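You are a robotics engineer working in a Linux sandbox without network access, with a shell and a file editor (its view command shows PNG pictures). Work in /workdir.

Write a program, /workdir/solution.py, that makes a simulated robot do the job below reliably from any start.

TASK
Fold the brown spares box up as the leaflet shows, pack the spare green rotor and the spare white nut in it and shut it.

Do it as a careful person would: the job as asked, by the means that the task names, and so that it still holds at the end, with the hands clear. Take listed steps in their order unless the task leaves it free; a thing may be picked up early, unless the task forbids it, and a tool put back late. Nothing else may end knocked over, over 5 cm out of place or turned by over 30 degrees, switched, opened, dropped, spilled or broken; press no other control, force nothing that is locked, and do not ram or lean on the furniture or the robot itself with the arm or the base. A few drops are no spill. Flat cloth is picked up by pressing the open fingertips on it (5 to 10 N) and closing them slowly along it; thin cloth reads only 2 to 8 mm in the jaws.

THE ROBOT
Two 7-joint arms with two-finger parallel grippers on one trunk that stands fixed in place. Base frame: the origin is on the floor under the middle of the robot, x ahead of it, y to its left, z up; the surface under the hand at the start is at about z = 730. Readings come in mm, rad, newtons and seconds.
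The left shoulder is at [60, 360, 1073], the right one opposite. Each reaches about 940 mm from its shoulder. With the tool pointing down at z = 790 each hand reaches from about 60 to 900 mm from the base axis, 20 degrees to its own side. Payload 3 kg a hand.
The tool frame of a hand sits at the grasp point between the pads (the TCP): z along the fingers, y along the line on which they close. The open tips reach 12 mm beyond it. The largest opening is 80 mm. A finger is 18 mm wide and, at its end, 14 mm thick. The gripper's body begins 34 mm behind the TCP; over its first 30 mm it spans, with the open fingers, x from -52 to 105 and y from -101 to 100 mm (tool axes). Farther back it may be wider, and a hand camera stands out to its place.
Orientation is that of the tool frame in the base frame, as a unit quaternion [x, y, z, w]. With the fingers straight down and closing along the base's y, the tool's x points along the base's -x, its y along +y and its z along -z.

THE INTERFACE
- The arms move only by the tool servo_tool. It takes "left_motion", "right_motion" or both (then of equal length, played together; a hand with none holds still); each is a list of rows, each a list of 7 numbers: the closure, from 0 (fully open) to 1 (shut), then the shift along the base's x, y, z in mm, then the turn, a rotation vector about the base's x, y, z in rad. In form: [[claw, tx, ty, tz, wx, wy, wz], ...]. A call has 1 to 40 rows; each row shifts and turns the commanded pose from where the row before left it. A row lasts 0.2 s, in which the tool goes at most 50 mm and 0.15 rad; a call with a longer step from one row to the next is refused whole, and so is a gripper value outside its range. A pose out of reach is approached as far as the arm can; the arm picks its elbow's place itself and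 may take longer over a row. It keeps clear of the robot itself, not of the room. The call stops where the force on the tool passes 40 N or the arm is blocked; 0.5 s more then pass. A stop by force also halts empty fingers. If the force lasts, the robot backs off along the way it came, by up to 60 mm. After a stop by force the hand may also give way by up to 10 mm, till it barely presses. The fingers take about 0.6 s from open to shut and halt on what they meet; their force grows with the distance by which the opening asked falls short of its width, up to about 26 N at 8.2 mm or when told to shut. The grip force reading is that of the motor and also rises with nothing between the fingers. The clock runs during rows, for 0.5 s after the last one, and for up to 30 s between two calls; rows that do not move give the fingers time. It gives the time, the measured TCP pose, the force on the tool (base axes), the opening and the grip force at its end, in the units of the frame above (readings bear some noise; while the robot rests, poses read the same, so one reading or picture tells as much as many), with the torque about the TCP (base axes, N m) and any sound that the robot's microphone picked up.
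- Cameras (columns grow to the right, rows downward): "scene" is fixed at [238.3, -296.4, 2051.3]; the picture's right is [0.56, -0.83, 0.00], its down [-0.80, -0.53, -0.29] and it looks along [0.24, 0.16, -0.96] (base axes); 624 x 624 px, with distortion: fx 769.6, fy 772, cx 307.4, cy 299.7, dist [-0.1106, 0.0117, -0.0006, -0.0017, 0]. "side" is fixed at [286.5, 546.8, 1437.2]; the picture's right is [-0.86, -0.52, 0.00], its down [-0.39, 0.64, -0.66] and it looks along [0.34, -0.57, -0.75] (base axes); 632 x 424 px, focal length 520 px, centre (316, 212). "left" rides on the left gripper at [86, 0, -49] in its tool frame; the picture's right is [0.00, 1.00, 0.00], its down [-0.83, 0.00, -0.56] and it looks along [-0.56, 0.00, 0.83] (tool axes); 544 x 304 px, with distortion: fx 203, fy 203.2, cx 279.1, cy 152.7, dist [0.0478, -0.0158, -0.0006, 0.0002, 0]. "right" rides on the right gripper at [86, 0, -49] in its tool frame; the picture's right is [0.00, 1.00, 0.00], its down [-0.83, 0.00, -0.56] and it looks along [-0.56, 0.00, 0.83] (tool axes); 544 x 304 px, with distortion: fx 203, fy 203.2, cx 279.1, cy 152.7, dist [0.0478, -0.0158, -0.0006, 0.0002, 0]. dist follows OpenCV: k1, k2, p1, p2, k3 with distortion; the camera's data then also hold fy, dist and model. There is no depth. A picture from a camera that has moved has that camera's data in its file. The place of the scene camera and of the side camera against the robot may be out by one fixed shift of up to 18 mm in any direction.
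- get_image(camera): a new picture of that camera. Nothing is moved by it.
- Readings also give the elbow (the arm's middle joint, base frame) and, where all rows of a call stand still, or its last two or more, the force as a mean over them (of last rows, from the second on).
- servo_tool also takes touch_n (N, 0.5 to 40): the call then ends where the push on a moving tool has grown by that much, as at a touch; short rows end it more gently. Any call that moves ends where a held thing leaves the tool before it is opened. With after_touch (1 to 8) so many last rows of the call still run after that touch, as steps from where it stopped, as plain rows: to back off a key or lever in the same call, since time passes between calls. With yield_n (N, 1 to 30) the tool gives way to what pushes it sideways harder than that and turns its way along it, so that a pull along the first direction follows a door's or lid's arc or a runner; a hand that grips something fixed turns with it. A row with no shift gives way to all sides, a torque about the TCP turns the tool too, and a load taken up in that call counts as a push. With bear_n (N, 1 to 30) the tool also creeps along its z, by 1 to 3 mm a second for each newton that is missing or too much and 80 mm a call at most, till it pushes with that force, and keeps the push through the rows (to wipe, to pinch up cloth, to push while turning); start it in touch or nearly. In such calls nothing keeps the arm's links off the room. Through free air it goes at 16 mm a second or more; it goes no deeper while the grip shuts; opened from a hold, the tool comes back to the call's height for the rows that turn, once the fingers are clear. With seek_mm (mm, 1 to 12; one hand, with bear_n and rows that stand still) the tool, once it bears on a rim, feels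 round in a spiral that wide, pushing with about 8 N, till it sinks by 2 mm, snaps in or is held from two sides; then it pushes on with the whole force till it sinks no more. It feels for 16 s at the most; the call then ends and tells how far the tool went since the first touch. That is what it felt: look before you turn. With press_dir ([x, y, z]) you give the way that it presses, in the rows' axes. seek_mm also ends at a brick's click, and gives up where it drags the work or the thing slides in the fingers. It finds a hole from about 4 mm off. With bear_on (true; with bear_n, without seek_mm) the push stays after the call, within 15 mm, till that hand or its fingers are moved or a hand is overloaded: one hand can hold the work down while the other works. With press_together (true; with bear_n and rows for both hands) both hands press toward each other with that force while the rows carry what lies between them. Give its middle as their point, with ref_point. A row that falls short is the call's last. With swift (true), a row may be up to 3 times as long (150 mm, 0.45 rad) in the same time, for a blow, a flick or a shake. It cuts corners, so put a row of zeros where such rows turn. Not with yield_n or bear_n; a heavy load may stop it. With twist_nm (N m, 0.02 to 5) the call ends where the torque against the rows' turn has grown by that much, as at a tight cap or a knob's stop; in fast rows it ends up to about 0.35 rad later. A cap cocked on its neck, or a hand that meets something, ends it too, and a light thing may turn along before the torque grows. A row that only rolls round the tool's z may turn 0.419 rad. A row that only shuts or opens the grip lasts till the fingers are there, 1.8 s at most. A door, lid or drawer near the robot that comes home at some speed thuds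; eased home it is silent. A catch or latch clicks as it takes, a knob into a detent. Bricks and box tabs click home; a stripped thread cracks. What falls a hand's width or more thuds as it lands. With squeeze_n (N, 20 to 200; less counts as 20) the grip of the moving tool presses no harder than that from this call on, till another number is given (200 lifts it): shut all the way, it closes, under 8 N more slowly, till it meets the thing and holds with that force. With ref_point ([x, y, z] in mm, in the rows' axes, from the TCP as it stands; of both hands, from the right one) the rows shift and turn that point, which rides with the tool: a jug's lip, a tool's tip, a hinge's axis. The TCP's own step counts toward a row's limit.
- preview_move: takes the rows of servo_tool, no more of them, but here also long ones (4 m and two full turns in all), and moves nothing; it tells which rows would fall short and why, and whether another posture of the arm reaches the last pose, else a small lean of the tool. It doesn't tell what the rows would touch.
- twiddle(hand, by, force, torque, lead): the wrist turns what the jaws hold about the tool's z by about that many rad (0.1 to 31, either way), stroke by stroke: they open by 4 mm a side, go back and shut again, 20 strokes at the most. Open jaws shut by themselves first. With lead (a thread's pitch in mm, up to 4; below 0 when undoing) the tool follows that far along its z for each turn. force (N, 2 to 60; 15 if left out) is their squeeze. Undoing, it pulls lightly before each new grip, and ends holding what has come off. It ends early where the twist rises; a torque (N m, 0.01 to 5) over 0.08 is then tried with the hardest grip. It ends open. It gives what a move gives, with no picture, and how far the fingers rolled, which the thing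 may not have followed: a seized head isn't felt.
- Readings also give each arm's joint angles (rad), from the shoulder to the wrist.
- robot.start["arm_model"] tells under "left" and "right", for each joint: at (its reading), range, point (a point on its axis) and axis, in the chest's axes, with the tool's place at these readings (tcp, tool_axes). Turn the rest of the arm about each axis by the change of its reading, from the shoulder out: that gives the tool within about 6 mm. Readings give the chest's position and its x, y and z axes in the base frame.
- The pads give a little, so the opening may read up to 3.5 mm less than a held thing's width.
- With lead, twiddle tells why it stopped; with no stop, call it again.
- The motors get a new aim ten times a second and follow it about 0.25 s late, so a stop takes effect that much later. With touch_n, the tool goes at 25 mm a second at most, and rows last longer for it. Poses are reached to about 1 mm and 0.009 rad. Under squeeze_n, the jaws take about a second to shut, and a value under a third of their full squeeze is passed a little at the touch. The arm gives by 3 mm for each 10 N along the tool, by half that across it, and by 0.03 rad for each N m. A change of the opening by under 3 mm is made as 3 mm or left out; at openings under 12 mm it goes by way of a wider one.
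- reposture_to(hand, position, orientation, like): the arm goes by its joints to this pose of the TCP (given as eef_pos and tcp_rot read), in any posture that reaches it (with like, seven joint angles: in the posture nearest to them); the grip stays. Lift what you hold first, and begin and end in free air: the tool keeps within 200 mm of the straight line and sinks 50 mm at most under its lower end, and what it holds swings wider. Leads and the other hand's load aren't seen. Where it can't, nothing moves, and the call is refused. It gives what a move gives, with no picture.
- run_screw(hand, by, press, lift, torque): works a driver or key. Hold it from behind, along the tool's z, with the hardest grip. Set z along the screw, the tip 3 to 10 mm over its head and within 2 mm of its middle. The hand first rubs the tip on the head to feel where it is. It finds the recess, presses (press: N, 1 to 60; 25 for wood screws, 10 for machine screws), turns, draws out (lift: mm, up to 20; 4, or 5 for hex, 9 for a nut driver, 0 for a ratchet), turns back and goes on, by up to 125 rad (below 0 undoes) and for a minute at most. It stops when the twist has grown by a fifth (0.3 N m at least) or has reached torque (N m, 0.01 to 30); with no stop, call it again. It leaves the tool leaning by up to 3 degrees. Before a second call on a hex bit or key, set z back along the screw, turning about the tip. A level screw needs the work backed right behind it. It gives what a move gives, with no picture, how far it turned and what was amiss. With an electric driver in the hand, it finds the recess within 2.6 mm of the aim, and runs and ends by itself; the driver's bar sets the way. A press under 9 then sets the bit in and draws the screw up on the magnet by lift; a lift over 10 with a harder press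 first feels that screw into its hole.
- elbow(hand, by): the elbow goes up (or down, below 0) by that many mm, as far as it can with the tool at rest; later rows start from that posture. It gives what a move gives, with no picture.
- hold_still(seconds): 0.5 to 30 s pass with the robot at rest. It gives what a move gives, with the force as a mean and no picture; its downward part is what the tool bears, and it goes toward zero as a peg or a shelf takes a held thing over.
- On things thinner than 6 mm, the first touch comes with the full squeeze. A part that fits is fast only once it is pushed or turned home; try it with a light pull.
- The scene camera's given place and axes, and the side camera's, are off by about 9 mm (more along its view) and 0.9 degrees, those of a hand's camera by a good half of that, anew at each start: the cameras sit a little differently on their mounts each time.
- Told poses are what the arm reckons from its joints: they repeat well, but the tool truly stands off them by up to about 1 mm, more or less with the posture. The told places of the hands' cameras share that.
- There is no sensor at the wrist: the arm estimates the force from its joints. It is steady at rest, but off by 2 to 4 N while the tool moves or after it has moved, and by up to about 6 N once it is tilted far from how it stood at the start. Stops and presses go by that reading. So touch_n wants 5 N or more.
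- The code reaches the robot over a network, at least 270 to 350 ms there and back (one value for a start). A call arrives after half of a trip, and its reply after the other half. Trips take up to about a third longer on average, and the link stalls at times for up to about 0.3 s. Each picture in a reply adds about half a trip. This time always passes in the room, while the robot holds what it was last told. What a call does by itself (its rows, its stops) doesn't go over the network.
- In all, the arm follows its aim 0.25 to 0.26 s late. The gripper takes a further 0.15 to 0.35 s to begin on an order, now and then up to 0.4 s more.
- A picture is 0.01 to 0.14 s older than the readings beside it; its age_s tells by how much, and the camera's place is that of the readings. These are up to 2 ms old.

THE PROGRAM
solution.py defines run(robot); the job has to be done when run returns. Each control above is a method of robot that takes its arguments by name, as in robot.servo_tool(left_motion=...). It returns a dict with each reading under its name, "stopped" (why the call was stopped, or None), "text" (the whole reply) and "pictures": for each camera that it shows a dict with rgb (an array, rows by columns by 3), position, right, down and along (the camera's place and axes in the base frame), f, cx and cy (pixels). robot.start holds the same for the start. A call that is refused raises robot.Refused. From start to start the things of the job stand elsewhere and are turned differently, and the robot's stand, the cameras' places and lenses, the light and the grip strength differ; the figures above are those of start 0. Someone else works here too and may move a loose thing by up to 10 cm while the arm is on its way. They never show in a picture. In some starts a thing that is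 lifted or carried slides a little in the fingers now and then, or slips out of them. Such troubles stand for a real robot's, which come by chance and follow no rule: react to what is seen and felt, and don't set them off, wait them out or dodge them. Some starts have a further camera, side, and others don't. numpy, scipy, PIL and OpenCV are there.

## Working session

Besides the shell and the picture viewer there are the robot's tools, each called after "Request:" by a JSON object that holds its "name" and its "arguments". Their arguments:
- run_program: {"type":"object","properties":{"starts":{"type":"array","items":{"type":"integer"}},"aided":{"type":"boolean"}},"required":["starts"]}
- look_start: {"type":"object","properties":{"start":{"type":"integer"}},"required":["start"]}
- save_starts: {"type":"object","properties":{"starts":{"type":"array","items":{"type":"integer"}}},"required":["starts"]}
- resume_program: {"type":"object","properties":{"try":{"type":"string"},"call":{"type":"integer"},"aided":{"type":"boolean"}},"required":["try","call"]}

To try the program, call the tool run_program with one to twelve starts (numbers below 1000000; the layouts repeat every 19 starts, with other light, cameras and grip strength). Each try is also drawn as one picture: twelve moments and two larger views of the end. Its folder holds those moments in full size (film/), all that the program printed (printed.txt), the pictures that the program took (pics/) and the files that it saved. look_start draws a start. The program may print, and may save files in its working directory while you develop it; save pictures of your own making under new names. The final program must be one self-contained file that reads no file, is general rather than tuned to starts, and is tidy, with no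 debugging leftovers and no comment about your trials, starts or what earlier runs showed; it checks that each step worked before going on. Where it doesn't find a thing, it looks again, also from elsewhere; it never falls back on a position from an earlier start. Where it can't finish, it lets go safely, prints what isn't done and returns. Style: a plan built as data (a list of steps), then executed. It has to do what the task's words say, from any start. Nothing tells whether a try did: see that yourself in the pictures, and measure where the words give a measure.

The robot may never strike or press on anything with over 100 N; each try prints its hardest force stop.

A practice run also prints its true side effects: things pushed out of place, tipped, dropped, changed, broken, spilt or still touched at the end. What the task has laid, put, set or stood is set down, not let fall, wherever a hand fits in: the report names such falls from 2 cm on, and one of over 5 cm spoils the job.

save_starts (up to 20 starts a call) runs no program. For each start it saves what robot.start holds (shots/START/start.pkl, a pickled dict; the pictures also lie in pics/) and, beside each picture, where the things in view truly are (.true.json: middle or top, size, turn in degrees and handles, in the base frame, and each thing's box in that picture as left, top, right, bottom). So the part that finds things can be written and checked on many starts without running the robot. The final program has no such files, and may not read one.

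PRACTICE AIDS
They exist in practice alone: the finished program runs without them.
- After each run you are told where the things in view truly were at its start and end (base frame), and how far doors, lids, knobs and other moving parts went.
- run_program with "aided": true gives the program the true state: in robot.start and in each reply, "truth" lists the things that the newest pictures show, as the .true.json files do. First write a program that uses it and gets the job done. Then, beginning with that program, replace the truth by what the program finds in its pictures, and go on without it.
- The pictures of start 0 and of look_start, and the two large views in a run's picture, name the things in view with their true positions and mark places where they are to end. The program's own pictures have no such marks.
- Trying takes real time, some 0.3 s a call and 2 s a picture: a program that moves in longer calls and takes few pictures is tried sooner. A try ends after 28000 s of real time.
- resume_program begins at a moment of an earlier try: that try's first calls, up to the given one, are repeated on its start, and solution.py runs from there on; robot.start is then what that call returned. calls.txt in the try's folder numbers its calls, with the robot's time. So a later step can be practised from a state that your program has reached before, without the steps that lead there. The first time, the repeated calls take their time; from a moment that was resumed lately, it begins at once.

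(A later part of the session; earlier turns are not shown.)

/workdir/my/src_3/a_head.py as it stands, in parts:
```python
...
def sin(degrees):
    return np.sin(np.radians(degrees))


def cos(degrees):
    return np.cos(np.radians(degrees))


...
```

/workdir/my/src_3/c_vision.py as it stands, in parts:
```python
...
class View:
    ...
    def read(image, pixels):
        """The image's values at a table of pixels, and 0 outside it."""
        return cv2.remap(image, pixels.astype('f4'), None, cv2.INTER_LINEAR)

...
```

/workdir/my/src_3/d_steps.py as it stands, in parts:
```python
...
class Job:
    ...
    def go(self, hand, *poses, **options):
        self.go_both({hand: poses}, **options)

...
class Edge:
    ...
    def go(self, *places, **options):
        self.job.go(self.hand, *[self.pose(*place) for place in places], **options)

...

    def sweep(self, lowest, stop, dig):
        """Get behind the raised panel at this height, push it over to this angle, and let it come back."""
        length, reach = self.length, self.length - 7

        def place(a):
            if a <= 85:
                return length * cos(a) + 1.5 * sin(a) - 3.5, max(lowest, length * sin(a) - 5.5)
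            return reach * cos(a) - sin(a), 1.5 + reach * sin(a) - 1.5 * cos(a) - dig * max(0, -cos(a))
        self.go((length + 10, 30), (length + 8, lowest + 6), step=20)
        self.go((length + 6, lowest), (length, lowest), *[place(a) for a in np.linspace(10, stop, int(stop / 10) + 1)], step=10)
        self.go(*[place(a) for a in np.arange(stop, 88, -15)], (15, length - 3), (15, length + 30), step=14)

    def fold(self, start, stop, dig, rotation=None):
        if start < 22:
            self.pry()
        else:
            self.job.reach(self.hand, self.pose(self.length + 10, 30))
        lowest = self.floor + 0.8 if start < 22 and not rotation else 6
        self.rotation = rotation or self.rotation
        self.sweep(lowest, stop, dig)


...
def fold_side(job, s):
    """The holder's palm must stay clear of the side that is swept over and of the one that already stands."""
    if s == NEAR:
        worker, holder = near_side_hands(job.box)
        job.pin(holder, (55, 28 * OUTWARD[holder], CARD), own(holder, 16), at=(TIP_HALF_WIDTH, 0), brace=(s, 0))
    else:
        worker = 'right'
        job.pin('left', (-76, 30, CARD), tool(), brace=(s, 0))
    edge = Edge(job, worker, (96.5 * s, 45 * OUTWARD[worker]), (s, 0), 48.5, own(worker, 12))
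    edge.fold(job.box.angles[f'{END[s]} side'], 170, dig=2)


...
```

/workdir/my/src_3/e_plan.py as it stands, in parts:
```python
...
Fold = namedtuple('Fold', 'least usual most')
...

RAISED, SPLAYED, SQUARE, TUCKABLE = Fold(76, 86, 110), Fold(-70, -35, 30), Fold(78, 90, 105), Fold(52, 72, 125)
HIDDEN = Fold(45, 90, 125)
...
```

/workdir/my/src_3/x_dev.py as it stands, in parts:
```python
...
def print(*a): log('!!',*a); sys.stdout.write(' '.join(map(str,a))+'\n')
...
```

```bash
cd /workdir && my/G 100_start39 "." 1,40 | cut -c1-150
```

```text
[98] reach  L -77,30,23 e -1,0,0 F -2,0,2 | LS=90 LF=-38 LB=-38
[100] press  L -76,30,15 e -1,-1,10 F -7,6,27 |
[105] reach  R 138,-48,20 e 0,0,0 F 1,-2,1 |
[115] pry  R 146,-50,43 e 3,-2,2 F 9,-3,0 | RS=37 box=0,-2 y-1
[117] pry  (l F -6,2,26) R 168,-47,43 e 0,1,0 F -1,-3,0 | RS=14 box=0,-2 y-1
[118] run  R 166,-47,21 e 0,0,0 F 0,0,2 | box=0,-2 y-1
[122] run  R 85,-48,46 e 2,-1,1 F 6,-1,0 | RS=129 box=0,-3 y-1
[124] run  R 82,-48,43 e 3,-1,3 F 6,0,4 | RS=135 box=0,-3 y-1
[125] run  R 80,-48,41 e 4,-1,4 F 8,0,6 | RS=138 RF=-6 RB=-6 box=0,-3 y-1
[126] run  R 78,-48,39 e 4,-1,6 F 7,-1,8 | RS=142 RF=-14 RB=-14 box=0,-3 y-1
[127] run  R 76,-48,37 e 5,0,8 F 7,-2,11 | RS=144 RF=-21 RB=-21 box=0,-3 y-1
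[129] run  R 75,-48,35 e 5,-1,10 F 4,-4,16 | RS=148 RF=-30 RB=-30 box=0,-3 y-1
[130] run  R 73,-48,31 e 3,0,10 F 3,-2,16 | RS=154 RF=-52 RB=-52 box=0,-3 y-1 R:cam-RF-8
[131] run  R 71,-48,27 e 2,0,10 F 1,-3,17 | RS=160 RF=-76 RB=-76 box=0,-3 y-1 R:cam-RF-14
[132] run  R 71,-48,26 e 2,0,13 F -1,-4,24 | RF=-78 RB=-78 box=0,-3 y-1 R:cam-RF-15
[136] run  R 125,-47,90 e 0,0,1 F 0,-2,0 | RS=92 RF=-40 RB=-40 box=0,-3 y-1
```

```bash
cd /workdir && python3 - <<'EOF'
p='src/d_steps.py'; s=open(p).read()
old=s[s.index("    def sweep(self, lowest, stop, dig):"):s.index("    def fold(self, start")]
new='''    def sweep(self, lowest, stop, dig):
        """Get behind the raised panel at this height, push it over to this angle, the tight end slowly, and let it come back."""
        length, reach = self.length, self.length - 7

        def place(a):
            if a <= 85:
                return length * cos(a) + 1.5 * sin(a) - 3.5, max(lowest, length * sin(a) - 5.5)
            return reach * cos(a) - sin(a), 1.5 + reach * sin(a) - 1.5 * cos(a) - dig * max(0, -cos(a))
        self.go((length + 10, 30), (length + 8, lowest + 6), step=20)
        self.go((length + 6, lowest), (length, lowest), *[place(a) for a in range(10, 131, 10)], step=10)
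        self.go(*[place(a) for a in np.linspace(130, stop, 5)[1:]], step=0.9)
        self.go(*[place(a) for a in np.arange(stop, 88, -15)], (15, length - 3), (15, length + 30), step=14)

'''
s=s.replace(old,new).replace("side'], 170, dig=2)","side'], 176, dig=2)")
open(p,'w').write(s)
p='src/e_plan.py'; s=open(p).read()
s=s.replace("Fold(76, 86, 110), Fold(-70, -35, 30)","Fold(80, 90, 110), Fold(-70, -38, 30)")
open(p,'w').write(s)
EOF
./B; cat my/S | head -40
```

```text
#!/usr/bin/env python3
# summary of the newest n runs (or those matching a pattern); only steps with something to note unless -a
import sys,glob,os,re
a=[x for x in sys.argv[1:] if x!='-a'] or ['1']
ds=sorted(glob.glob('/workdir/runs/*'),key=lambda d:(d.split('/')[-1][:3],os.path.getmtime(d)))
ds=ds[-int(a[0]):] if len(a[0])<3 else [d for d in ds if d.split('/')[-1].startswith(a[0])]
for d in ds:
    print(d.split('/')[-1]); out=[['survey']]
    for l in open(d+'/log.txt'):
        l=l.strip()
        if l.startswith('== slide'): out[-1].append(l[3:])
        elif l.startswith('=='): out.append([l[3:].replace(' the ',' ')[:18]])
        elif l.startswith('>> spot'):
            if 'None' in l: out[-1].append(l[3:])
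        elif l.startswith('>>'): out[-1].append(l[3:].replace('clicks ','c').replace('at ','@'))
        elif l.startswith('!!'): out[-1].append(re.sub(r'While trying to [^:]*:','',l)[:70])
        elif l.startswith('['):
            t,w=l.split()[:2]
            m=re.search(r'stopped in row \d+ \((\w+) hand\): (?:the force on the tool passed its limit at (\d+)|(?!the force on the tool changed)(.{30}))',l)
            if m: out[-1].append(f'{t}{w}:STOP {m[1][0]}{m[2] or m[3]}')
            for k in ('OOR','thud','leant'):
                if k in l: out[-1].append(f'{t}{w}:{k}')
    for o in out:
        if '-a' in sys.argv or len(o)>2 or o is out[-1]: print('  ',' | '.join(o)[:int(os.environ.get('C',400))])
```

Request:
{"name": "run_program", "arguments": {"starts": [38,39,40,42], "aided": true}}

```text
start 38: the program ran to its end; ended at 690 s after 317 calls; force stops 10, the hardest at 48 N; side effects: none; picture: runs/101_start38/film.png
truly, at the start (base frame, mm): brown spares box middle [541.0, -29.0, 731.0], turned -7.0 degrees; spare green rotor middle [562.0, -396.0, 746.0], turned -139.0 degrees; brown spares box inside top [541.0, -27.0, 733.0], turned -7.0 degrees; spare white nut middle [550.0, -301.0, 743.0], turned -169.0 degrees; grey tray middle [562.0, -362.0, 735.0], turned -169.0 degrees; brown spares box left side middle [421.0, -15.0, 731.0], turned to 0.0 degrees (shut 90.0, open 0.0); brown spares box inner wall middle [521.0, -196.0, 731.0], turned to 0.0 degrees (shut 90.0, open 0.0); brown spares box left back ear middle [435.0, 97.0, 731.0], turned to 0.0 degrees (shut 90.0, open 0.0); brown spares box back wall middle [554.0, 83.0, 731.0], turned to -0.0 degrees (shut 90.0, open 0.0); brown spares box wall top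 middle [525.0, -169.0, 731.0], turned to -0.0 degrees (shut 90.0, open 0.0); brown spares box left front ear middle [408.0, -129.0, 731.0], turned to -0.0 degrees (shut 90.0, open 0.0); brown spares box front wall middle [528.0, -142.0, 731.0], turned to -0.0 degrees (shut 90.0, open 0.0); brown spares box right side middle [661.0, -43.0, 731.0], turned to 0.0 degrees (shut 90.0, open 0.0); brown spares box left lid wing middle [458.0, 207.0, 731.0], turned to 0.0 degrees (shut 90.0, open 0.0); brown spares box lid middle [567.0, 191.0, 731.0], turned to 0.0 degrees (shut 90.0, open 0.0); brown spares box right back ear middle [674.0, 69.0, 731.0], turned to 0.0 degrees (shut 90.0, open 0.0)
truly, at the end (base frame, mm): brown spares box middle [540.0, 41.0, 732.0], turned 1.0 degrees; spare green rotor middle [562.0, -396.0, 746.0], turned -139.0 degrees; brown spares box inside top [540.0, 43.0, 733.0], turned 1.0 degrees; spare white nut middle [550.0, -301.0, 743.0], turned -169.0 degrees; brown spares box inner wall middle [542.0, -57.0, 786.0], turned to 69.9 degrees (shut 90.0, open 0.0); brown spares box wall top middle [542.0, -78.0, 773.0], turned to 34.4 degrees (shut 90.0, open 0.0); brown spares box front wall middle [542.0, -63.0, 750.0], turned to 51.7 degrees (shut 90.0, open 0.0); brown spares box left front ear middle [474.0, -47.0, 756.0], turned to 87.5 degrees (shut 90.0, open 0.0); brown spares box right front ear middle [609.0, -45.0, 756.0], turned to 86.9 degrees (shut 90.0, open 0.0); brown spares box lid flap middle [534.0, 366.0, 732.0], turned to 0.5 degrees (shut 90.0, open 0.0); brown spares box lid middle [536.0, 262.0, 731.0], turned to 0.0 degrees (shut 90.0, open 0.0); brown spares box left side middle [443.0, 39.0, 756.0], turned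 to 89.7 degrees (shut 90.0, open 0.0); brown spares box right side middle [637.0, 43.0, 756.0], turned to 89.5 degrees (shut 90.0, open 0.0); brown spares box right lid wing middle [646.0, 268.0, 732.0], turned to 1.3 degrees (shut 90.0, open 0.0); brown spares box left lid wing middle [425.0, 263.0, 732.0], turned to 1.2 degrees (shut 90.0, open 0.0); brown spares box left back ear middle [469.0, 127.0, 756.0], turned to 86.1 degrees (shut 90.0, open 0.0)
truly, parts that move: brown spares box left side turns from 90 (shut) to 0 (open) degrees: 0 at the start, 0 to 161.4 on the way, 89.7 at the end; brown spares box inner wall turns from 90 (shut) to 0 (open) degrees: 0 at the start, -0.4 to 119.8 on the way, 69.9 at the end; brown spares box left back ear turns from 90 (shut) to 0 (open) degrees: 0 at the start, -78.9 to 168.8 on the way, 86.1 at the end; brown spares box back wall turns from 90 (shut) to 0 (open) degrees: -0 at the start, -0.5 to 3.8 on the way, -0 at the end; brown spares box wall top turns from 90 (shut) to 0 (open) degrees: -0 at the start, -0.7 to 76.6 on the way, 34.4 at the end; brown spares box left front ear turns from 90 (shut) to 0 (open) degrees: -0 at the start, -78.9 to 169.1 on the way, 87.5 at the end; brown spares box front wall turns from 90 (shut) to 0 (open) degrees: -0 at the start, -0 to 91.5 on the way, 51.7 at the end; brown spares box right side turns from 90 (shut) to 0 (open) degrees: 0 at the start, 0 to 160.7 on the way, 89.5 at the end
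While trying to roll the front wall over the ears: stopped in row 2 (right hand): the force on the tool passed its limit at 40 N (the readings are from after the stop); the commanded pose is now the measured one
While trying to roll the front wall over the ears: stopped in row 4 (left hand): the force on the tool passed its limit at 40 N (the readings are from after the stop) (hand on the other arm); the commanded pose is now the measured one
While trying to roll the front wall over the ears: stopped in row 3 (right hand): the force on the tool passed its limit at 40 N (the readings are from after the stop); the commanded pose is now the measured one
While trying to roll the front wall over the ears: stopped in row 9 (right hand): the force on the tool passed its limit at 48 N (the readings are from after the stop); the commanded pose is now the measured one
Stopped: could not roll the front wall over the ears. Not done: roll the front wall over the ears; bend the far wing up; bend the near wing up; bend the flap up; raise the back wall; pack the rotor; pack the nut; shut the lid.

start 39: the program ran to its end; ended at 684 s after 292 calls; force stops 2, the hardest at 40 N; side effects: none; picture: runs/101_start39/film.png
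truly, at the start (base frame, mm): brown spares box middle [505.0, -36.0, 731.0], turned -20.0 degrees; spare green rotor middle [533.0, -379.0, 746.0], turned 158.0 degrees; brown spares box inside top [505.0, -35.0, 733.0], turned -20.0 degrees; spare white nut middle [612.0, -324.0, 743.0], turned 128.0 degrees; grey tray middle [563.0, -363.0, 735.0], turned 128.0 degrees; brown spares box back wall middle [542.0, 70.0, 731.0], turned to -0.0 degrees (shut 90.0, open 0.0); brown spares box left back ear middle [429.0, 110.0, 731.0], turned to 0.0 degrees (shut 90.0, open 0.0); brown spares box left side middle [391.0, 4.0, 731.0], turned to 0.0 degrees (shut 90.0, open 0.0); brown spares box inner wall middle [448.0, -194.0, 731.0], turned to 0.0 degrees (shut 90.0, open 0.0); brown spares box lid middle [579.0, 172.0, 731.0], turned to 0.0 degrees (shut 90.0, open 0.0); brown spares box left lid wing middle [475.0, 212.0, 731.0], turned to 0.0 degrees (shut 90.0, open 0.0); brown spares box wall top middle [457.0, -169.0, 731.0], turned to -0.0 degrees (shut 90.0, open 0.0); brown spares box right back ear middle [656.0, 30.0, 731.0], turned to 0.0 degrees (shut 90.0, open 0.0); brown spares box right front ear middle [580.0, -185.0, 731.0], turned to -0.0 degrees (shut 90.0, open 0.0); brown spares box right side middle [618.0, -77.0, 731.0], turned to 0.0 degrees (shut 90.0, open 0.0); brown spares box front wall middle [467.0, -143.0, 731.0], turned to -0.0 degrees (shut 90.0, open 0.0)
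truly, at the end (base frame, mm): brown spares box middle [532.0, 7.0, 731.0], turned -1.0 degrees; spare green rotor middle [496.0, 2.0, 745.0], turned -154.0 degrees; brown spares box inside top [532.0, 9.0, 733.0], turned -1.0 degrees; spare white nut middle [587.0, 8.0, 742.0], turned 156.0 degrees; brown spares box wall top middle [530.0, -79.0, 780.0], turned to 86.2 degrees (shut 90.0, open 0.0); brown spares box front wall middle [530.0, -82.0, 756.0], turned to 89.4 degrees (shut 90.0, open 0.0); brown spares box inner wall middle [530.0, -75.0, 756.0], turned to 92.9 degrees (shut 90.0, open 0.0); brown spares box lid flap middle [530.0, -72.0, 754.0], turned to 88.0 degrees (shut 90.0, open 0.0); brown spares box right front ear middle [597.0, -80.0, 756.0], turned to 89.6 degrees (shut 90.0, open 0.0); brown spares box left front ear middle [462.0, -77.0, 756.0], turned to 89.6 degrees (shut 90.0, open 0.0); brown spares box lid middle [532.0, 12.0, 776.0], turned to 92.2 degrees (shut 90.0, open 0.0); brown spares box right lid wing middle [622.0, 8.0, 758.0], turned to 96.9 degrees (shut 90.0, open 0.0); brown spares box left lid wing middle [442.0, 11.0, 758.0], turned to 97.3 degrees (shut 90.0, open 0.0); brown spares box right side middle [628.0, 5.0, 756.0], turned to 89.4 degrees (shut 90.0, open 0.0); brown spares box left side middle [435.0, 9.0, 756.0], turned to 89.4 degrees (shut 90.0, open 0.0); brown spares box back wall middle [534.0, 96.0, 756.0], turned to 89.9 degrees (shut 90.0, open 0.0)
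truly, parts that move: brown spares box back wall turns from 90 (shut) to 0 (open) degrees: -0 at the start, -0.6 to 90.5 on the way, 89.9 at the end; brown spares box left back ear turns from 90 (shut) to 0 (open) degrees: 0 at the start, -78.9 to 169 on the way, 89.6 at the end; brown spares box left side turns from 90 (shut) to 0 (open) degrees: 0 at the start, 0 to 161.2 on the way, 89.4 at the end; brown spares box inner wall turns from 90 (shut) to 0 (open) degrees: 0 at the start, -1 to 110.2 on the way, 92.9 at the end; brown spares box lid turns from 90 (shut) to 0 (open) degrees: 0 at the start, -0.7 to 92.2 on the way, 92.2 at the end; brown spares box left lid wing turns from 90 (shut) to 0 (open) degrees: 0 at the start, 0 to 172 on the way, 97.3 at the end; brown spares box wall top turns from 90 (shut) to 0 (open) degrees: -0 at the start, -0.9 to 86.2 on the way, 86.2 at the end; brown spares box right back ear turns from 90 (shut) to 0 (open) degrees: 0 at the start, -77.6 to 168.5 on the way, 89.6 at the end
The box is folded, packed and shut.

start 40: the program ran to its end; ended at 739 s after 306 calls; force stops 1, the hardest at 40 N; side effects: none; picture: runs/101_start40/film.png
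truly, at the start (base frame, mm): brown spares box middle [535.0, -1.0, 731.0], turned 5.0 degrees; spare green rotor middle [594.0, -281.0, 746.0], turned -38.0 degrees; brown spares box inside top [534.0, 1.0, 733.0], turned 5.0 degrees; spare white nut middle [504.0, -312.0, 743.0], turned -68.0 degrees; brown spares box back wall middle [525.0, 112.0, 731.0], turned to -0.0 degrees (shut 90.0, open 0.0); brown spares box right back ear middle [645.0, 122.0, 731.0], turned to 0.0 degrees (shut 90.0, open 0.0); grey tray middle [561.0, -289.0, 735.0], turned -68.0 degrees; brown spares box lid middle [516.0, 220.0, 731.0], turned to 0.0 degrees (shut 90.0, open 0.0); brown spares box right lid wing middle [626.0, 232.0, 731.0], turned to 0.0 degrees (shut 90.0, open 0.0); brown spares box left front ear middle [424.0, -125.0, 731.0], turned to -0.0 degrees (shut 90.0, open 0.0); brown spares box inner wall middle [549.0, -168.0, 731.0], turned to -0.0 degrees (shut 90.0, open 0.0); brown spares box wall top middle [546.0, -141.0, 731.0], turned to -0.0 degrees (shut 90.0, open 0.0); brown spares box right side middle [655.0, 9.0, 731.0], turned to 0.0 degrees (shut 90.0, open 0.0); brown spares box left back ear middle [405.0, 102.0, 731.0], turned to 0.0 degrees (shut 90.0, open 0.0); brown spares box left lid wing middle [406.0, 214.0, 731.0], turned to 0.0 degrees (shut 90.0, open 0.0); brown spares box front wall middle [544.0, -114.0, 731.0], turned to -0.0 degrees (shut 90.0, open 0.0)
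truly, at the end (base frame, mm): brown spares box middle [531.0, 4.0, 731.0], turned -1.0 degrees; spare green rotor middle [512.0, 2.0, 745.0], turned -29.0 degrees; brown spares box inside top [531.0, 6.0, 733.0], turned -1.0 degrees; spare white nut middle [588.0, 4.0, 742.0], turned -45.0 degrees; brown spares box wall top middle [529.0, -82.0, 780.0], turned to 89.0 degrees (shut 90.0, open 0.0); brown spares box lid flap middle [529.0, -73.0, 767.0], turned to 88.8 degrees (shut 90.0, open 0.0); brown spares box front wall middle [529.0, -85.0, 756.0], turned to 89.4 degrees (shut 90.0, open 0.0); brown spares box inner wall middle [529.0, -78.0, 756.0], turned to 90.2 degrees (shut 90.0, open 0.0); brown spares box right front ear middle [596.0, -83.0, 755.0], turned to 89.6 degrees (shut 90.0, open 0.0); brown spares box left front ear middle [462.0, -80.0, 755.0], turned to 89.6 degrees (shut 90.0, open 0.0); brown spares box lid middle [531.0, 12.0, 783.0], turned to 90.3 degrees (shut 90.0, open 0.0); brown spares box right lid wing middle [621.0, 6.0, 765.0], turned to 97.4 degrees (shut 90.0, open 0.0); brown spares box left lid wing middle [442.0, 10.0, 765.0], turned to 97.3 degrees (shut 90.0, open 0.0); brown spares box right side middle [627.0, 2.0, 756.0], turned to 90.1 degrees (shut 90.0, open 0.0); brown spares box left side middle [435.0, 7.0, 756.0], turned to 90.2 degrees (shut 90.0, open 0.0); grey tray middle [561.0, -289.0, 735.0], turned -68.0 degrees
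truly, parts that move: brown spares box back wall turns from 90 (shut) to 0 (open) degrees: -0 at the start, -0.4 to 90.5 on the way, 87.2 at the end; brown spares box right back ear turns from 90 (shut) to 0 (open) degrees: 0 at the start, -77.6 to 170.3 on the way, 89.4 at the end; brown spares box lid turns from 90 (shut) to 0 (open) degrees: 0 at the start, -0.7 to 92.1 on the way, 90.3 at the end; brown spares box right lid wing turns from 90 (shut) to 0 (open) degrees: 0 at the start, 0 to 172 on the way, 97.4 at the end; brown spares box left front ear turns from 90 (shut) to 0 (open) degrees: -0 at the start, -78.9 to 169.3 on the way, 89.6 at the end; brown spares box inner wall turns from 90 (shut) to 0 (open) degrees: -0 at the start, -1.8 to 102 on the way, 90.2 at the end; brown spares box wall top turns from 90 (shut) to 0 (open) degrees: -0 at the start, -1.1 to 90.7 on the way, 89 at the end; brown spares box right side turns from 90 (shut) to 0 (open) degrees: 0 at the start, 0 to 160.8 on the way, 90.1 at the end
The box is folded, packed and shut.

start 42: the program ran to its end; ended at 735 s after 318 calls; force stops 1, the hardest at 40 N; side effects: none; picture: runs/101_start42/film.png
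truly, at the start (base frame, mm): brown spares box middle [476.0, 54.0, 731.0], turned -15.0 degrees; spare green rotor middle [496.0, -352.0, 746.0], turned -2.0 degrees; brown spares box inside top [476.0, 56.0, 733.0], turned -15.0 degrees; spare white nut middle [441.0, -430.0, 743.0], turned -32.0 degrees; brown spares box right side middle [592.0, 23.0, 731.0], turned to 0.0 degrees (shut 90.0, open 0.0); brown spares box back wall middle [505.0, 164.0, 731.0], turned to -0.0 degrees (shut 90.0, open 0.0); brown spares box right back ear middle [621.0, 132.0, 731.0], turned to 0.0 degrees (shut 90.0, open 0.0); brown spares box front wall middle [447.0, -55.0, 731.0], turned to -0.0 degrees (shut 90.0, open 0.0); brown spares box right front ear middle [563.0, -88.0, 731.0], turned to -0.0 degrees (shut 90.0, open 0.0); brown spares box wall top middle [439.0, -82.0, 731.0], turned to -0.0 degrees (shut 90.0, open 0.0); brown spares box left side middle [359.0, 86.0, 731.0], turned to 0.0 degrees (shut 90.0, open 0.0); brown spares box inner wall middle [432.0, -108.0, 731.0], turned to -0.0 degrees (shut 90.0, open 0.0); brown spares box left back ear middle [389.0, 194.0, 731.0], turned to 0.0 degrees (shut 90.0, open 0.0); spares box leaflet middle [798.0, -57.0, 863.0], turned -90.0 degrees; brown spares box left front ear middle [330.0, -26.0, 731.0], turned to -0.0 degrees (shut 90.0, open 0.0); brown spares box lid middle [533.0, 268.0, 731.0], turned to 0.0 degrees (shut 90.0, open 0.0)
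truly, at the end (base frame, mm): brown spares box middle [530.0, 2.0, 731.0], turned -2.0 degrees; spare green rotor middle [506.0, 11.0, 745.0], turned 35.0 degrees; brown spares box inside top [530.0, 4.0, 733.0], turned -2.0 degrees; spare white nut middle [585.0, 3.0, 742.0], turned 34.0 degrees; brown spares box wall top middle [527.0, -84.0, 780.0], turned to 86.4 degrees (shut 90.0, open 0.0); brown spares box lid flap middle [527.0, -76.0, 764.0], turned to 88.0 degrees (shut 90.0, open 0.0); brown spares box front wall middle [527.0, -87.0, 756.0], turned to 89.4 degrees (shut 90.0, open 0.0); brown spares box inner wall middle [527.0, -80.0, 756.0], turned to 92.8 degrees (shut 90.0, open 0.0); brown spares box right front ear middle [594.0, -87.0, 756.0], turned to 89.6 degrees (shut 90.0, open 0.0); brown spares box left front ear middle [459.0, -81.0, 756.0], turned to 89.6 degrees (shut 90.0, open 0.0); brown spares box lid middle [530.0, 9.0, 781.0], turned to 91.4 degrees (shut 90.0, open 0.0); brown spares box right lid wing middle [620.0, 2.0, 763.0], turned to 97.1 degrees (shut 90.0, open 0.0); brown spares box left lid wing middle [441.0, 9.0, 763.0], turned to 97.3 degrees (shut 90.0, open 0.0); brown spares box right side middle [627.0, -2.0, 756.0], turned to 89.4 degrees (shut 90.0, open 0.0); brown spares box left side middle [433.0, 6.0, 756.0], turned to 89.4 degrees (shut 90.0, open 0.0); brown spares box back wall middle [534.0, 92.0, 756.0], turned to 87.3 degrees (shut 90.0, open 0.0)
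truly, parts that move: brown spares box right side turns from 90 (shut) to 0 (open) degrees: 0 at the start, 0 to 161 on the way, 89.4 at the end; brown spares box back wall turns from 90 (shut) to 0 (open) degrees: -0 at the start, -0.4 to 90.5 on the way, 87.3 at the end; brown spares box right back ear turns from 90 (shut) to 0 (open) degrees: 0 at the start, -78.4 to 171.9 on the way, 89.4 at the end; brown spares box front wall turns from 90 (shut) to 0 (open) degrees: -0 at the start, -0 to 92 on the way, 89.4 at the end; brown spares box right front ear turns from 90 (shut) to 0 (open) degrees: -0 at the start, -78.4 to 161.6 on the way, 89.6 at the end; brown spares box wall top turns from 90 (shut) to 0 (open) degrees: -0 at the start, -1 to 89.4 on the way, 86.4 at the end; brown spares box left side turns from 90 (shut) to 0 (open) degrees: 0 at the start, 0 to 161.6 on the way, 89.4 at the end; brown spares box inner wall turns from 90 (shut) to 0 (open) degrees: -0 at the start, -1.4 to 110.3 on the way, 92.8 at the end
The box is folded, packed and shut.
```

```bash
cd /workdir && C=900 my/S 101; my/G 101_start38 "^== roll the front" 1,75 | cut -c1-165
```

```text
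101_start39
   stand near side up | [41]pry:STOP r40 | @506,-39 y-20.2 err -0.3,0.3,0.2 LS=94(92) LF=-42(-40) LB=-29(-40) q0.97 c0
   stand far side up | slide to 535,25 [-42, -15, -42, -39, -13] | @535,26 y0.4 err -0.3,0.4,0.4 q0.98 c0 | [106]press:STOP l40 | @534,25 y-0.3 err -0.1,-0.1,0.3 RS=90(92) RF=-38(-39) RB=-47(-39) q0.99 c0
   roll front wall ov | [314]roll_front_wall:STOP rthe held thing left the tool;  | @533,25 y-0.1 err 0.1,-0.2,-0.1 FW=85(89) WT=106(86) IW=80(93) LS=91(89) RS=89(89) LF=87(90) RF=86(90) q0.97 c2
   shut lid | @530,7 y-1.1 err -1.9,0.2,0.0 BW=94(90) LID=88(92) q0.97 c2 | !! The box is folded, packed and shut.
101_start42
   stand far side up | slide to 450,20 [-15, -10, -10, 40, 72] | @450,20 y0.1 err -0.4,0.3,0.1 q0.99 c0 | @448,18 y-0.6 err -0.7,0.2,0.1 RS=90(92) RF=-42(-39) RB=-38(-39) q0.98 c0
   turn front ears in | [229]turn_ears:STOP l40 | @443,29 y0.7 err -0.5,-0.0,0.1 LF=97(88) RF=94(84) q0.86 c0
   roll front wall ov | [318]roll_front_wall:STOP rthe held thing left the tool;  | @443,29 y0.9 err -0.6,0.8,0.2 FW=87(89) WT=108(89) IW=79(90) LS=90(89) RS=89(89) LF=93(90) RF=93(90) q0.96 c2
   bend far wing up | slide to 505,20 [42, -23, -23, -15, 17] | @506,20 y0.3 err -0.3,1.1,0.3 q0.97 c2 | @507,20 y0.9 err 0.2,0.4,-0.2 RW=95(97) q0.96 c2
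   bend near wing up | slide to 535,20 [55, 11, 11, 15, -13] | @534,21 y0.2 err 0.5,0.6,0.2 q0.97 c2 | @533,20 y-0.1 err -0.3,0.6,-0.1 LW=96(97) q0.96 c2
   shut lid | @529,3 y-2.2 err -0.6,1.3,0.0 BW=88(87) LID=91(91) q0.97 c2 | !! The box is folded, packed and shut.
101_start40
   stand far side up | slide to 500,70 [-11, -13, -50, -10, 22] | @500,70 y0.1 err 0.5,0.9,0.1 q0.99 c0 | @499,69 y-0.7 err -0.4,0.5,-0.0 RS=90(92) RF=-40(-39) RB=-44(-39) q0.99 c0
   turn front ears in | [212]press:STOP l40 | @497,68 y-0.2 err -0.0,0.4,-0.2 LF=95(88) RF=89(86) q0.88 c0
   bend near wing up | slide to 535,20 [22, 46, -19, -40, -13] | @534,21 y0.2 err 0.0,0.7,0.2 q0.96 c2 | @533,20 y0.0 err 0.4,0.9,0.0 LW=94(97) q0.97 c2
   shut lid | @531,5 y-1.4 err 0.4,0.7,0.1 BW=85(87) LID=92(90) q0.97 c2 | !! The box is folded, packed and shut.
101_start38
   stand far side up | slide to 535,30 [-31, -15, -42, -45, -13] | @536,31 y0.2 err 0.7,0.7,-0.3 q0.99 c0 | @535,29 y-0.6 err 0.6,0.7,-0.1 RS=90(92) RF=-40(-39) RB=-15(-39) q0.99 c0
   roll front wall ov | [311]roll_front_wall:STOP rthe held thing left the tool;  | [346]lock_front_wall:STOP r40 | !!  stopped in row 2 (right hand): the force on the tool passed its li | @550,-97 y-28.3 err 1.8,-1.6,0.4 FW=50(51) WT=54(42) IW=56(70) LS=85(88) RS=90(88) LF=91(87) RF=83(86) q0.91 c0 | slide to 535,30 [-31, -15, -42, -45, -13] | [368]fly:STOP r43 | [373]reach:STOP l40 | !!  stopped in row 4 (left hand): the force on the tool passed its lim | @548,-95 y-28.8 err -0.2,0.1,-0.2 FW=50(51) WT=54(42) IW=61(70) LS=90(88) RS=86(88) LF=82(87) RF=86(86) q0.92 c0 | slide to 535,30 [-31, -15, -42, -45, -13] | @535,29 y-0.2 err 0.5,-0.1,-0.2 q0.93 c0 | [437]roll_front_wall:STOP rthe held thing left the tool;  | [475]lock_front_wall:STOP r40 | !!  stopped in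 row 3 (right hand): the force on the tool passed its li | @556,-91 y-26.1 err 0.8,-0.8,-0.1 FW=50(51) WT=48(41) IW=66(70) LS=90(90) 
== roll the front wall over the ears
[247] reach  L -17,120,23 e 0,0,0 F -1,0,1 |
[249] press  L -18,119,15 e 2,0,9 F -2,5,26 |
[255] reach  R -1,-186,21 e -1,0,0 F -1,1,0 |
[265] lift  R 0,-186,67 e 0,-2,1 F 1,-5,1 | FW=23 WT=11 IW=10
[268] lift  R -1,-215,20 e -1,-1,0 F 0,1,0 | FW=4 WT=-1 IW=-0
[270] lift  R 49,-236,16 e -1,0,1 F -1,-1,0 w43.9 |
[273] lift  R 50,-225,31 e 0,-3,1 F 0,-6,0 w43.2 | FW=11 WT=2 IW=2
[276] lift  R 50,-176,85 e 0,-1,2 F -1,-5,3 w43.5 | FW=26 WT=45 IW=14
[277] hover  R 50,-175,126 e 0,0,1 F 1,1,0 w43.9 | FW=8 WT=18 IW=0
[280] reach  R 50,-173,32 e 0,0,1 F 0,0,2 w59.8 |
[283] crease  R 50,-108,73 e 0,-1,1 F 0,-5,2 w60.2 | FW=26 WT=48 IW=12
[285] crease  R 49,-131,72 e -1,0,0 F 0,-1,0 w11.9 | FW=28 IW=9
[290] crease  R 49,-108,104 e -1,-2,0 F -2,-4,-1 w2.7 | FW=61 WT=26 IW=-0 BW=4 box=0,0 y0 t4
[293] crease  R 49,-109,105 e -1,-2,0 F 1,0,0 w44.5 | FW=28 IW=1 BW=-0
[294] hover  R 49,-106,125 e -1,0,0 F 0,-1,0 w44.5 |
[298] reach  R 50,-234,67 e 0,0,1 F 0,1,0 w64.6 |
[304] push  R 52,-87,66 e 2,-1,5 F 0,-6,11 w63.9 | FW=92 WT=42 IW=49 RS=82 RF=98 LF=98
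[306] push  R 50,-71,50 e 0,0,2 F 1,-1,4 w57.5 | WT=51 IW=62 RS=84 RF=95 LS=84 LF=95
[307] roll  (l F -2,3,23) R 50,-71,35 e 0,0,1 F -2,0,4 w40.5 | FW=90 WT=56 IW=79 RS=86 RF=92 LS=86 LF=92
[311] roll  (l F 1,1,0) R 50,-84,20 e 0,-3,1 F -1,0,0 w11.6 stopped in row 10 (right hand): the held thing left the tool; the commanded pose is now the measured
[312] roll  L -18,118,15 e 2,-1,9 F -2,5,26 |
[313] roll  R 50,-84,20 e 0,-2,1 F -2,-7,5 w12.2 |
[315] lock  R 50,-85,20 e 0,0,0 F 1,0,3 w9.2 | IW=120
[317] press  R 50,-85,20 e 3,2,10 F 2,0,23 w9.2 |
[318] press  R 50,-85,20 e 4,3,14 F 2,0,30 w9.2 |
[319] lock  R 50,-85,19 e 4,2,11 F 3,1,24 w22.4 | WT=73 IW=99
[321] lock  R 50,-85,20 e 0,1,0 F 0,2,2 w22.4 | WT=67 IW=103
[322] press  R 50,-84,19 e 2,3,9 F 0,2,20 w22.1 | WT=74 IW=97
[323] press  R 50,-84,19 e 3,3,13 F 0,2,26 w22.1 |
[325] lock  R 50,-85,20 e 0,1,0 F -1,2,1 w22.4 | WT=67 IW=104
[327] lock  R 50,-85,20 e 0,0,0 F 2,0,1 w9.2 | IW=112
[329] press  R 50,-85,20 e 3,2,10 F 1,1,20 w9.2 |
[330] press  R 50,-85,20 e 4,2,15 F 1,-1,30 w9.2 |
[332] lock  R 49,-85,19 e 3,2,12 F 3,0,25 w22.1 | WT=70 IW=107
[333] lock  R 50,-85,20 e 0,1,0 F -1,1,1 w22.4 | WT=67 IW=104
[335] press  (l F -1,1,25) R 50,-85,19 e 3,2,9 F 0,3,18 w22.4 | WT=74 IW=97
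[336] press  R 50,-85,19 e 4,3,15 F 2,3,27 w22.4 |
[337] press  R 50,-85,19 e 4,4,16 F 1,2,32 w22.4 |
[338] lock  R 50,-85,20 e 0,0,0 F 0,2,0 w22.4 | WT=68 IW=103
[341] lock  R 50,-85,20 e 0,0,0 F 1,0,0 w9.2 | IW=112
[343] press  R 50,-85,20 e 3,2,10 F 2,0,18 w9.2 |
[344] press  R 50,-85,20 e 4,2,16 F 2,1,28 w9.2 |
[345] press  R 50,-85,20 e 5,3,17 F 1,0,32 w9.2 |
[346] lock  (l F 1,0,6) R 51,-85,20 e 5,3,16 F 0,2,2 w22.4 STOP2r 40 N | WT=65 IW=102 box=1,-3 y0
!! While trying to roll the front wall over the ears: STOP2r 40 N (the readings are from after the stop); the commanded pose is now the measured one
>> at 550,-97 y-28.3 err 1.8,-1.6,0.4 FW=50(51) WT=54(42) IW=56(70) LS=85(88) RS=90(88) LF=91(87) RF=83(86) q0.91 clicks 0
== slide to 535,30 [-31, -15, -42, -45, -13]
[368] fly  L -97,37,125 e -1,17,0 F 1,-1,2 STOP9r 43 N (the readings are from after the | LID=0 box=-2,1 y-0
[370] fly  (l F -8,10,2) R -5,-25,191 e 4,-3,0 F 10,-10,0 | box=-2,1 y-0
[371] fly  L -96,35,126 e 1,15,1 F -10,30,2 (r F 11,-31,0) | box=-2,1 y-0
[373] reach  L -94,33,111 e 2,13,74 F -1,2,3 w59.8 (r F -1,-1,1) STOP4l 40 N (the readings are from after the  | box=-2,1 y-0
!! While trying to roll the front wall over the ears: STOP4l 40 N (the readings are from after the stop) (hand on the other arm); the commanded pose is now the 
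>> at 548,-95 y-28.8 err -0.2,0.1,-0.2 FW=50(51) WT=54(42) IW=61(70) LS=90(88) RS=86(88) LF=82(87) RF=86(86) q0.92 clicks 0
== slide to 535,30 [-31, -15, -42, -45, -13]
[394] reach  L -97,19,37 e 0,-1,0 F -2,0,3 w59.8 |
[397] slide  L -96,20,38 e 0,0,0 F 0,-1,4 w2.7 | LS=90
[400] slide  L -165,74,38 e 0,0,0 F -1,0,0 w2.7 | box=-71,102 y29
[403] slide  L -96,20,80 e 0,0,0 F 1,-2,1 w59.8 |
>> at 535,29 y-0.2 err 0.5,-0.1,-0.2 q0.93 clicks 0
[419] reach  L -16,120,23 e 1,0,0 F 0,0,0 |
[421] press  L -18,119,15 e 2,0,9 F -4,4,25 |
[427] reach  R 50,-113,54 e 0,0,0 F -1,0,-1 |
[429] gather  R 49,-65,72 e -1,-1,0 F -2,-2,-2 | FW=84 BW=1 RF=89 LF=89 box=0,0 y0 t1
[431] gather  R 50,-77,66 e 0,0,1 F -1,-1,-2 w56.4 |
[433] gather  R 49,-70,47 e -1,-1,1 F 3,-3,1 w51.3 | WT=38 IW=76
[435] roll  R 49,-72,34 e -1,-1,0 F -2,-3,2 w42.8 | FW=86 IW=96
[437] roll  (l F -1,0,3) R 50,-72,28 e 0,10,9 F 0,0,0 w38.1 stopped in row 3 (right hand): the held thing left the tool; the commanded pose is now the measured 
[438] roll  L -18,119,15 e 2,0,9 F -3,3,25 |
[441] roll  R 50,-83,20 e 0,-1,1 F -1,-2,3 w12.9 | FW=90 WT=64 IW=111
[442] lock  R 50,-84,20 e 0,1,0 F 0,3,0 w9.2 | IW=115
[444] press  R 50,-84,20 e 2,3,10 F -2,2,18 w9.2 |
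[445] press  R 50,-84,20 e 3,3,14 F 1,3,22 w9.2 |
[446] press  R 50,-84,20 e 4,3,16 F -1,2,27 w9.2 | WT=67 IW=113
[448] lock  R 50,-85,19 e 4,3,14 F 1,4,23 w22.1 | WT=70 IW=106
```

```bash
cd /workdir && for s in 39 40 42; do echo "--- $s"; my/G 101_start$s "^== roll the front" 14,36 | awk '/push/{f=1} f' | awk '/^>>/{exit} 1' | cut -c1-135; done; my/A 303 326 101_start38 FW WT IW RF LF RS
```

```text
--- 39
[308] push  R 50,-87,66 e 0,-1,5 F 0,-8,11 w63.4 | FW=92 WT=46 IW=46 RF=99 LF=98
[310] push  R 49,-71,49 e -1,1,2 F -1,-2,4 w58.2 | WT=54 IW=59 RS=85 RF=95 LS=85 LF=95
[312] roll  R 49,-70,35 e -1,1,2 F 1,1,4 w43.9 | FW=90 WT=64 IW=68 RS=86 RF=92 LS=86 LF=92
[314] roll  (l F 1,1,3) R 49,-71,29 e -1,10,10 F 1,-1,1 w39.0 stopped in row 3 (right hand): the held thing left the tool; the commande
[316] roll  L -18,120,15 e 2,1,9 F -1,7,29 | RF=91 LF=91
[318] roll  R 51,-83,19 e 1,-1,0 F 3,-4,2 w14.8 | WT=71 IW=102 RS=88 LS=88
[320] lock  R 51,-87,20 e 1,-1,0 F 1,-2,0 w9.2 | IW=110
[322] press  R 51,-87,19 e 3,0,10 F 2,-4,21 w9.4 |
[323] press  R 51,-86,19 e 4,1,12 F 2,-4,25 w9.4 |
[324] lock  R 50,-86,17 e 4,2,9 F 3,-2,20 w22.4 heard: click, click | WT=81 IW=98
[326] lock  R 50,-86,20 e 0,0,0 F 0,-2,1 w22.4 |
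[327] press  R 50,-86,18 e 2,1,8 F 0,-1,17 w22.4 |
[329] press  R 50,-86,17 e 3,2,12 F 2,0,26 w22.4 | WT=84 IW=95
[330] lock  R 50,-86,19 e 0,-1,0 F 0,-1,2 w22.4 | WT=86 IW=93
--- 40
[321] push  R 51,-87,66 e 1,-1,4 F 0,-8,12 w63.5 | FW=91 WT=49 IW=43 RF=98 LF=98
[323] push  R 50,-72,50 e 0,-1,2 F 0,-2,6 w56.5 | WT=64 IW=48 RS=86 RF=95 LS=86 LF=95
[324] roll  R 50,-70,35 e 0,1,2 F -1,0,6 w42.0 | FW=90 WT=80 IW=52 RS=88 RF=92 LS=88 LF=92
[327] roll  R 50,-80,22 e 0,2,2 F 0,2,5 w23.0 | WT=91 IW=70 RS=90 RF=90 LS=90 LF=90
[330] lock  R 49,-85,22 e -1,1,2 F 0,2,5 w14.2 | WT=70 IW=102
[332] press  R 50,-87,20 e 2,0,11 F -1,-4,24 w9.5 heard: click, click | WT=80 IW=100
[333] press  R 49,-87,18 e 3,1,12 F 0,-3,29 w9.5 |
[334] press  R 49,-87,18 e 3,1,14 F 2,-4,32 w9.5 |
[336] lock  R 49,-86,17 e 3,2,11 F 3,-1,25 w22.5 | WT=90 IW=89
[337] lock  R 49,-86,20 e -1,0,0 F 0,1,0 w22.5 |
[339] press  R 49,-86,17 e 1,1,8 F -1,0,16 w22.5 |
[340] press  R 49,-86,17 e 2,2,12 F 0,0,24 w22.5 |
[341] press  R 49,-86,17 e 3,2,14 F 2,1,28 w22.5 |
[343] lock  R 49,-86,20 e -1,0,1 F 0,0,0 w22.5 |
--- 42
[313] push  R 52,-87,66 e 2,-1,5 F -2,-9,12 w62.9 | FW=92 WT=52 IW=36 RS=83 RF=104 LF=106
[315] push  R 53,-72,55 e 3,0,7 F 0,-5,16 w58.0 | WT=40 IW=66 RF=100 LS=85 LF=102
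[316] roll  R 50,-71,35 e 0,0,1 F -1,-1,2 w42.4 | FW=88 WT=64 IW=70 RS=87 RF=91 LS=87 LF=91
[318] roll  (l F 2,0,3) R 50,-72,29 e 0,9,10 F -1,-1,1 w38.7 stopped in row 3 (right hand): the held thing left the tool; the commanded
[320] roll  L -18,120,15 e 1,0,9 F 0,6,32 |
[322] roll  R 51,-83,20 e 1,-1,1 F -1,-5,3 w16.4 | FW=90 WT=72 IW=98 RS=89 LS=89
[324] lock  R 51,-87,20 e 1,-1,0 F 0,-3,0 w9.1 | WT=70 IW=110
[325] press  R 51,-87,20 e 3,1,10 F 2,-3,22 w9.4 |
[326] press  R 51,-86,19 e 4,1,12 F 1,-4,26 w9.4 |
[328] lock  R 50,-86,17 e 4,2,8 F 5,0,18 w22.4 heard: click, click | WT=83 IW=96
[329] lock  R 50,-86,19 e 0,0,0 F 0,0,-1 w22.4 |
[331] press  R 50,-86,17 e 2,1,8 F 2,1,16 w22.4 |
[332] press  R 50,-85,17 e 3,2,11 F 4,3,22 w22.4 | WT=87 IW=92
[333] press  R 50,-86,16 e 4,3,13 F 2,1,27 w22.4 | WT=89 IW=90
[334] lock  R 50,-85,20 e 0,0,0 F -1,0,-1 w22.4 |
304 push_f FW=91.5 WT=42.5 IW=49.4 RF=97.5 LF=98.5 RS=81.6 w 63.9 0.0 z 66.1
306 push_f FW=90.8 WT=50.8 IW=62.3 RF=94.7 LF=94.7 RS=84.4 w 57.5 0.2 z 49.7
307 roll_f FW=89.5 WT=56.2 IW=78.8 RF=92.0 LF=92.0 RS=85.9 w 40.5 1.5 z 35.0
311 roll_f FW=90.2 WT=59.3 IW=116.8 RF=89.8 LF=89.7 RS=87.9 w 11.6 2.8 z 20.5
312 roll_f FW=90.2 WT=59.3 IW=116.8 RF=89.8 LF=89.8 RS=87.9 w 11.6 2.6 z 20.4
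313 roll_f FW=90.5 WT=58.9 IW=116.7 RF=90.1 LF=90.1 RS=87.9 w 12.2 4.1 z 20.4
315 lock_f FW=90.5 WT=59.6 IW=119.8 RF=90.0 LF=90.0 RS=88.0 w 9.2 19.3 z 20.2
317 press FW=90.5 WT=60.0 IW=119.4 RF=90.0 LF=90.0 RS=88.0 w 9.2 19.2 z 20.1
318 press FW=90.5 WT=60.7 IW=118.8 RF=90.0 LF=90.0 RS=88.0 w 9.2 18.9 z 20.0
319 lock_f FW=89.4 WT=72.8 IW=98.8 RF=89.6 LF=89.6 RS=88.4 w 22.4 0.9 z 19.0
321 lock_f FW=89.2 WT=67.3 IW=103.4 RF=89.5 LF=89.5 RS=88.4 w 22.4 1.3 z 19.6
322 press FW=89.0 WT=74.1 IW=96.8 RF=89.5 LF=89.5 RS=88.4 w 22.1 0.2 z 19.0
323 press FW=89.0 WT=74.2 IW=96.7 RF=89.5 LF=89.5 RS=88.4 w 22.1 0.4 z 18.9
325 lock_f FW=89.2 WT=67.4 IW=103.6 RF=89.5 LF=89.5 RS=88.4 w 22.4 0.1 z 19.8
```

```bash
cd /workdir && cat my/A; cat card.py | head -60; python3 - <<'EOF'
import pickle
f=open('/workdir/runs/101_start38/data.pkl','rb')
try:
    while 1:
        r,aim,w=pickle.load(f)
        if r['t']>316:
            for t in r['truth']:
                if 'inner wall' in t['name'] or 'wall top' in t['name'] or t['name']=='brown spares box': print(t)
            break
except EOFError: pass
EOF
```

```text
#!/usr/bin/env python3
# my/A t0 t1 try names...: exact true angles
import sys,glob,pickle,numpy as np
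d=sorted(glob.glob('/workdir/runs/'+sys.argv[3]+'*'))[-1]
N={'FW':'front wall','WT':'wall top','IW':'inner wall','LS':'left side','RS':'right side','LF':'left front ear','RF':'right front ear','LB':'left back ear','RB':'right back ear','BW':'back wall','LID':'lid','FL':'lid flap'}
f=open(d+'/data.pkl','rb'); T={}
while True:
    try: r,aim,w=pickle.load(f)
    except EOFError: break
    for t in r.get('truth') or []: T[t['name']]=t
    if float(sys.argv[1])<=r['t']<=float(sys.argv[2]):
        print(f"{r['t']:.0f}",w[:6],*[f"{k}={T['brown spares box '+N[k]]['now']}" for k in sys.argv[4:]],'w',r['right_gripper_width'],r['right_finger_force'],'z',round(r['right_eef_pos'][2]-730,1))
import numpy as np
from kin import rodr
ZH=1.5
def mir(P): return [(-u,v) for u,v in P]
_side=[(96.5,-86),(145,-86),(145,86),(96.5,86)]
_fe=[(99.5,-86),(99.5,-146.5),(132,-146.5),(143,-127),(143,-86)]
_be=[(99.5,86),(143,86),(143,141.5),(99.5,141.5)]
_wing=[(92,143),(108,151),(124,168),(133,188),(133,283),(92,298)]
# name: parent, hinge point, outward direction, outline
PANELS={'base':(None,(0,0),(1,0),[(-96.5,-89),(96.5,-89),(96.5,89),(-96.5,89)]),
 'RS':('base',(96.5,0),(1,0),_side),'LS':('base',(-96.5,0),(-1,0),mir(_side)),
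 'RF':('RS',(120,-86),(0,-1),_fe),'LF':('LS',(-120,-86),(0,-1),mir(_fe)),
 'RB':('RS',(120,86),(0,1),_be),'LB':('LS',(-120,86),(0,1),mir(_be)),
 'FW':('base',(0,-89),(0,-1),[(-97.5,-89),(-97.5,-137),(97.5,-137),(97.5,-89)]),
 'WT':('FW',(0,-137),(0,-1),[(-96,-137),(-96,-144),(96,-144),(96,-137)]),
 'IW':('WT',(0,-144),(0,-1),[(-94,-144),(-94,-191),(94,-191),(94,-144)]),
 'BW':('base',(0,89),(0,1),[(-97,89),(97,89),(97,137),(-97,137)]),
 'LID':('BW',(0,137),(0,1),[(-92,137),(92,137),(92,305.6),(-92,305.6)]),
 'RW':('LID',(92,220),(1,0),_wing),'LW':('LID',(-92,220),(-1,0),mir(_wing)),
 'FL':('LID',(0,305.6),(0,1),[(-88,305.6),(88,305.6),(76,346),(-76,346)])}
def frames(ang):
    T={}
    for n,(par,H,o,_) in PANELS.items():
        if par is None: T[n]=(np.eye(3),np.zeros(3)); continue
        R0,t0=T[par]; H=np.array([*H,ZH]); R=rodr(np.array([o[1],-o[0],0.]),np.radians(ang.get(n,0)))
        T[n]=(R0@R,t0+R0@(H-R@H))
    return T
def _fill(P,d=5):
    import cv2
    P=np.array(P,float); out=[]
    for a,b in zip(P,np.roll(P,-1,0)): out+=list(np.linspace(a,b,int(np.linalg.norm(b-a)/2.5)+2))
    lo,hi=P.min(0),P.max(0)
    out+=[(u,v) for u in np.arange(lo[0],hi[0],d) for v in np.arange(lo[1],hi[1],d) if cv2.pointPolygonTest(P.astype('f4'),(u,v),False)>0]
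    return np.c_[np.array(out),np.full(len(out),ZH)]
PTS={n:_fill(p[3]) for n,p in PANELS.items()}
def cloud(ang):
    T=frames(ang); return {n:PTS[n]@T[n][0].T+T[n][1] for n in PANELS}
def clearance(ang,p,R,w,lim=3):
    from kin import hand_boxes,sdf
    B=hand_boxes(w); names=['tip','tip','fing','fing','body','body','cube','cam','wrist']; out={}
    for n,P in cloud(ang).items():
        Q=(P-p)@R; Q=Q[np.abs(Q).max(1)<170]
        if not len(Q): continue
        for b,k in zip(B,names):
            if k=='tip' and n=='base': continue
            d=sdf(Q,[b]).min()-1.5
            if d<lim: out[k+'-'+n]=min(d,out.get(k+'-'+n,9))
    return out
{'name': 'brown spares box', 'centre': [534.0, 29.0, 731.0], 'size': [193.0, 178.0, 3.0], 'yaw': 0.0, 'tilt': 0, 'foot_top_z': [730.0, 733.0]}
{'name': 'brown spares box inner wall', 'centre': [534.0, -54.0, 759.0], 'handles': [[534.0, -54.0, 744.0]], 'moves': 'turns', 'axis': [-1.0, 0.01, 0.0], 'pivot': [534.0, -54.0, 783.0], 'now': 119.4, 'shut_open': [90.0, 0.0]}
{'name': 'brown spares box wall top', 'centre': [534.0, -57.0, 781.0], 'moves': 'turns', 'axis': [-1.0, 0.01, 0.0], 'pivot': [534.0, -60.0, 779.0], 'now': 60.0, 'shut_open': [90.0, 0.0]}
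```

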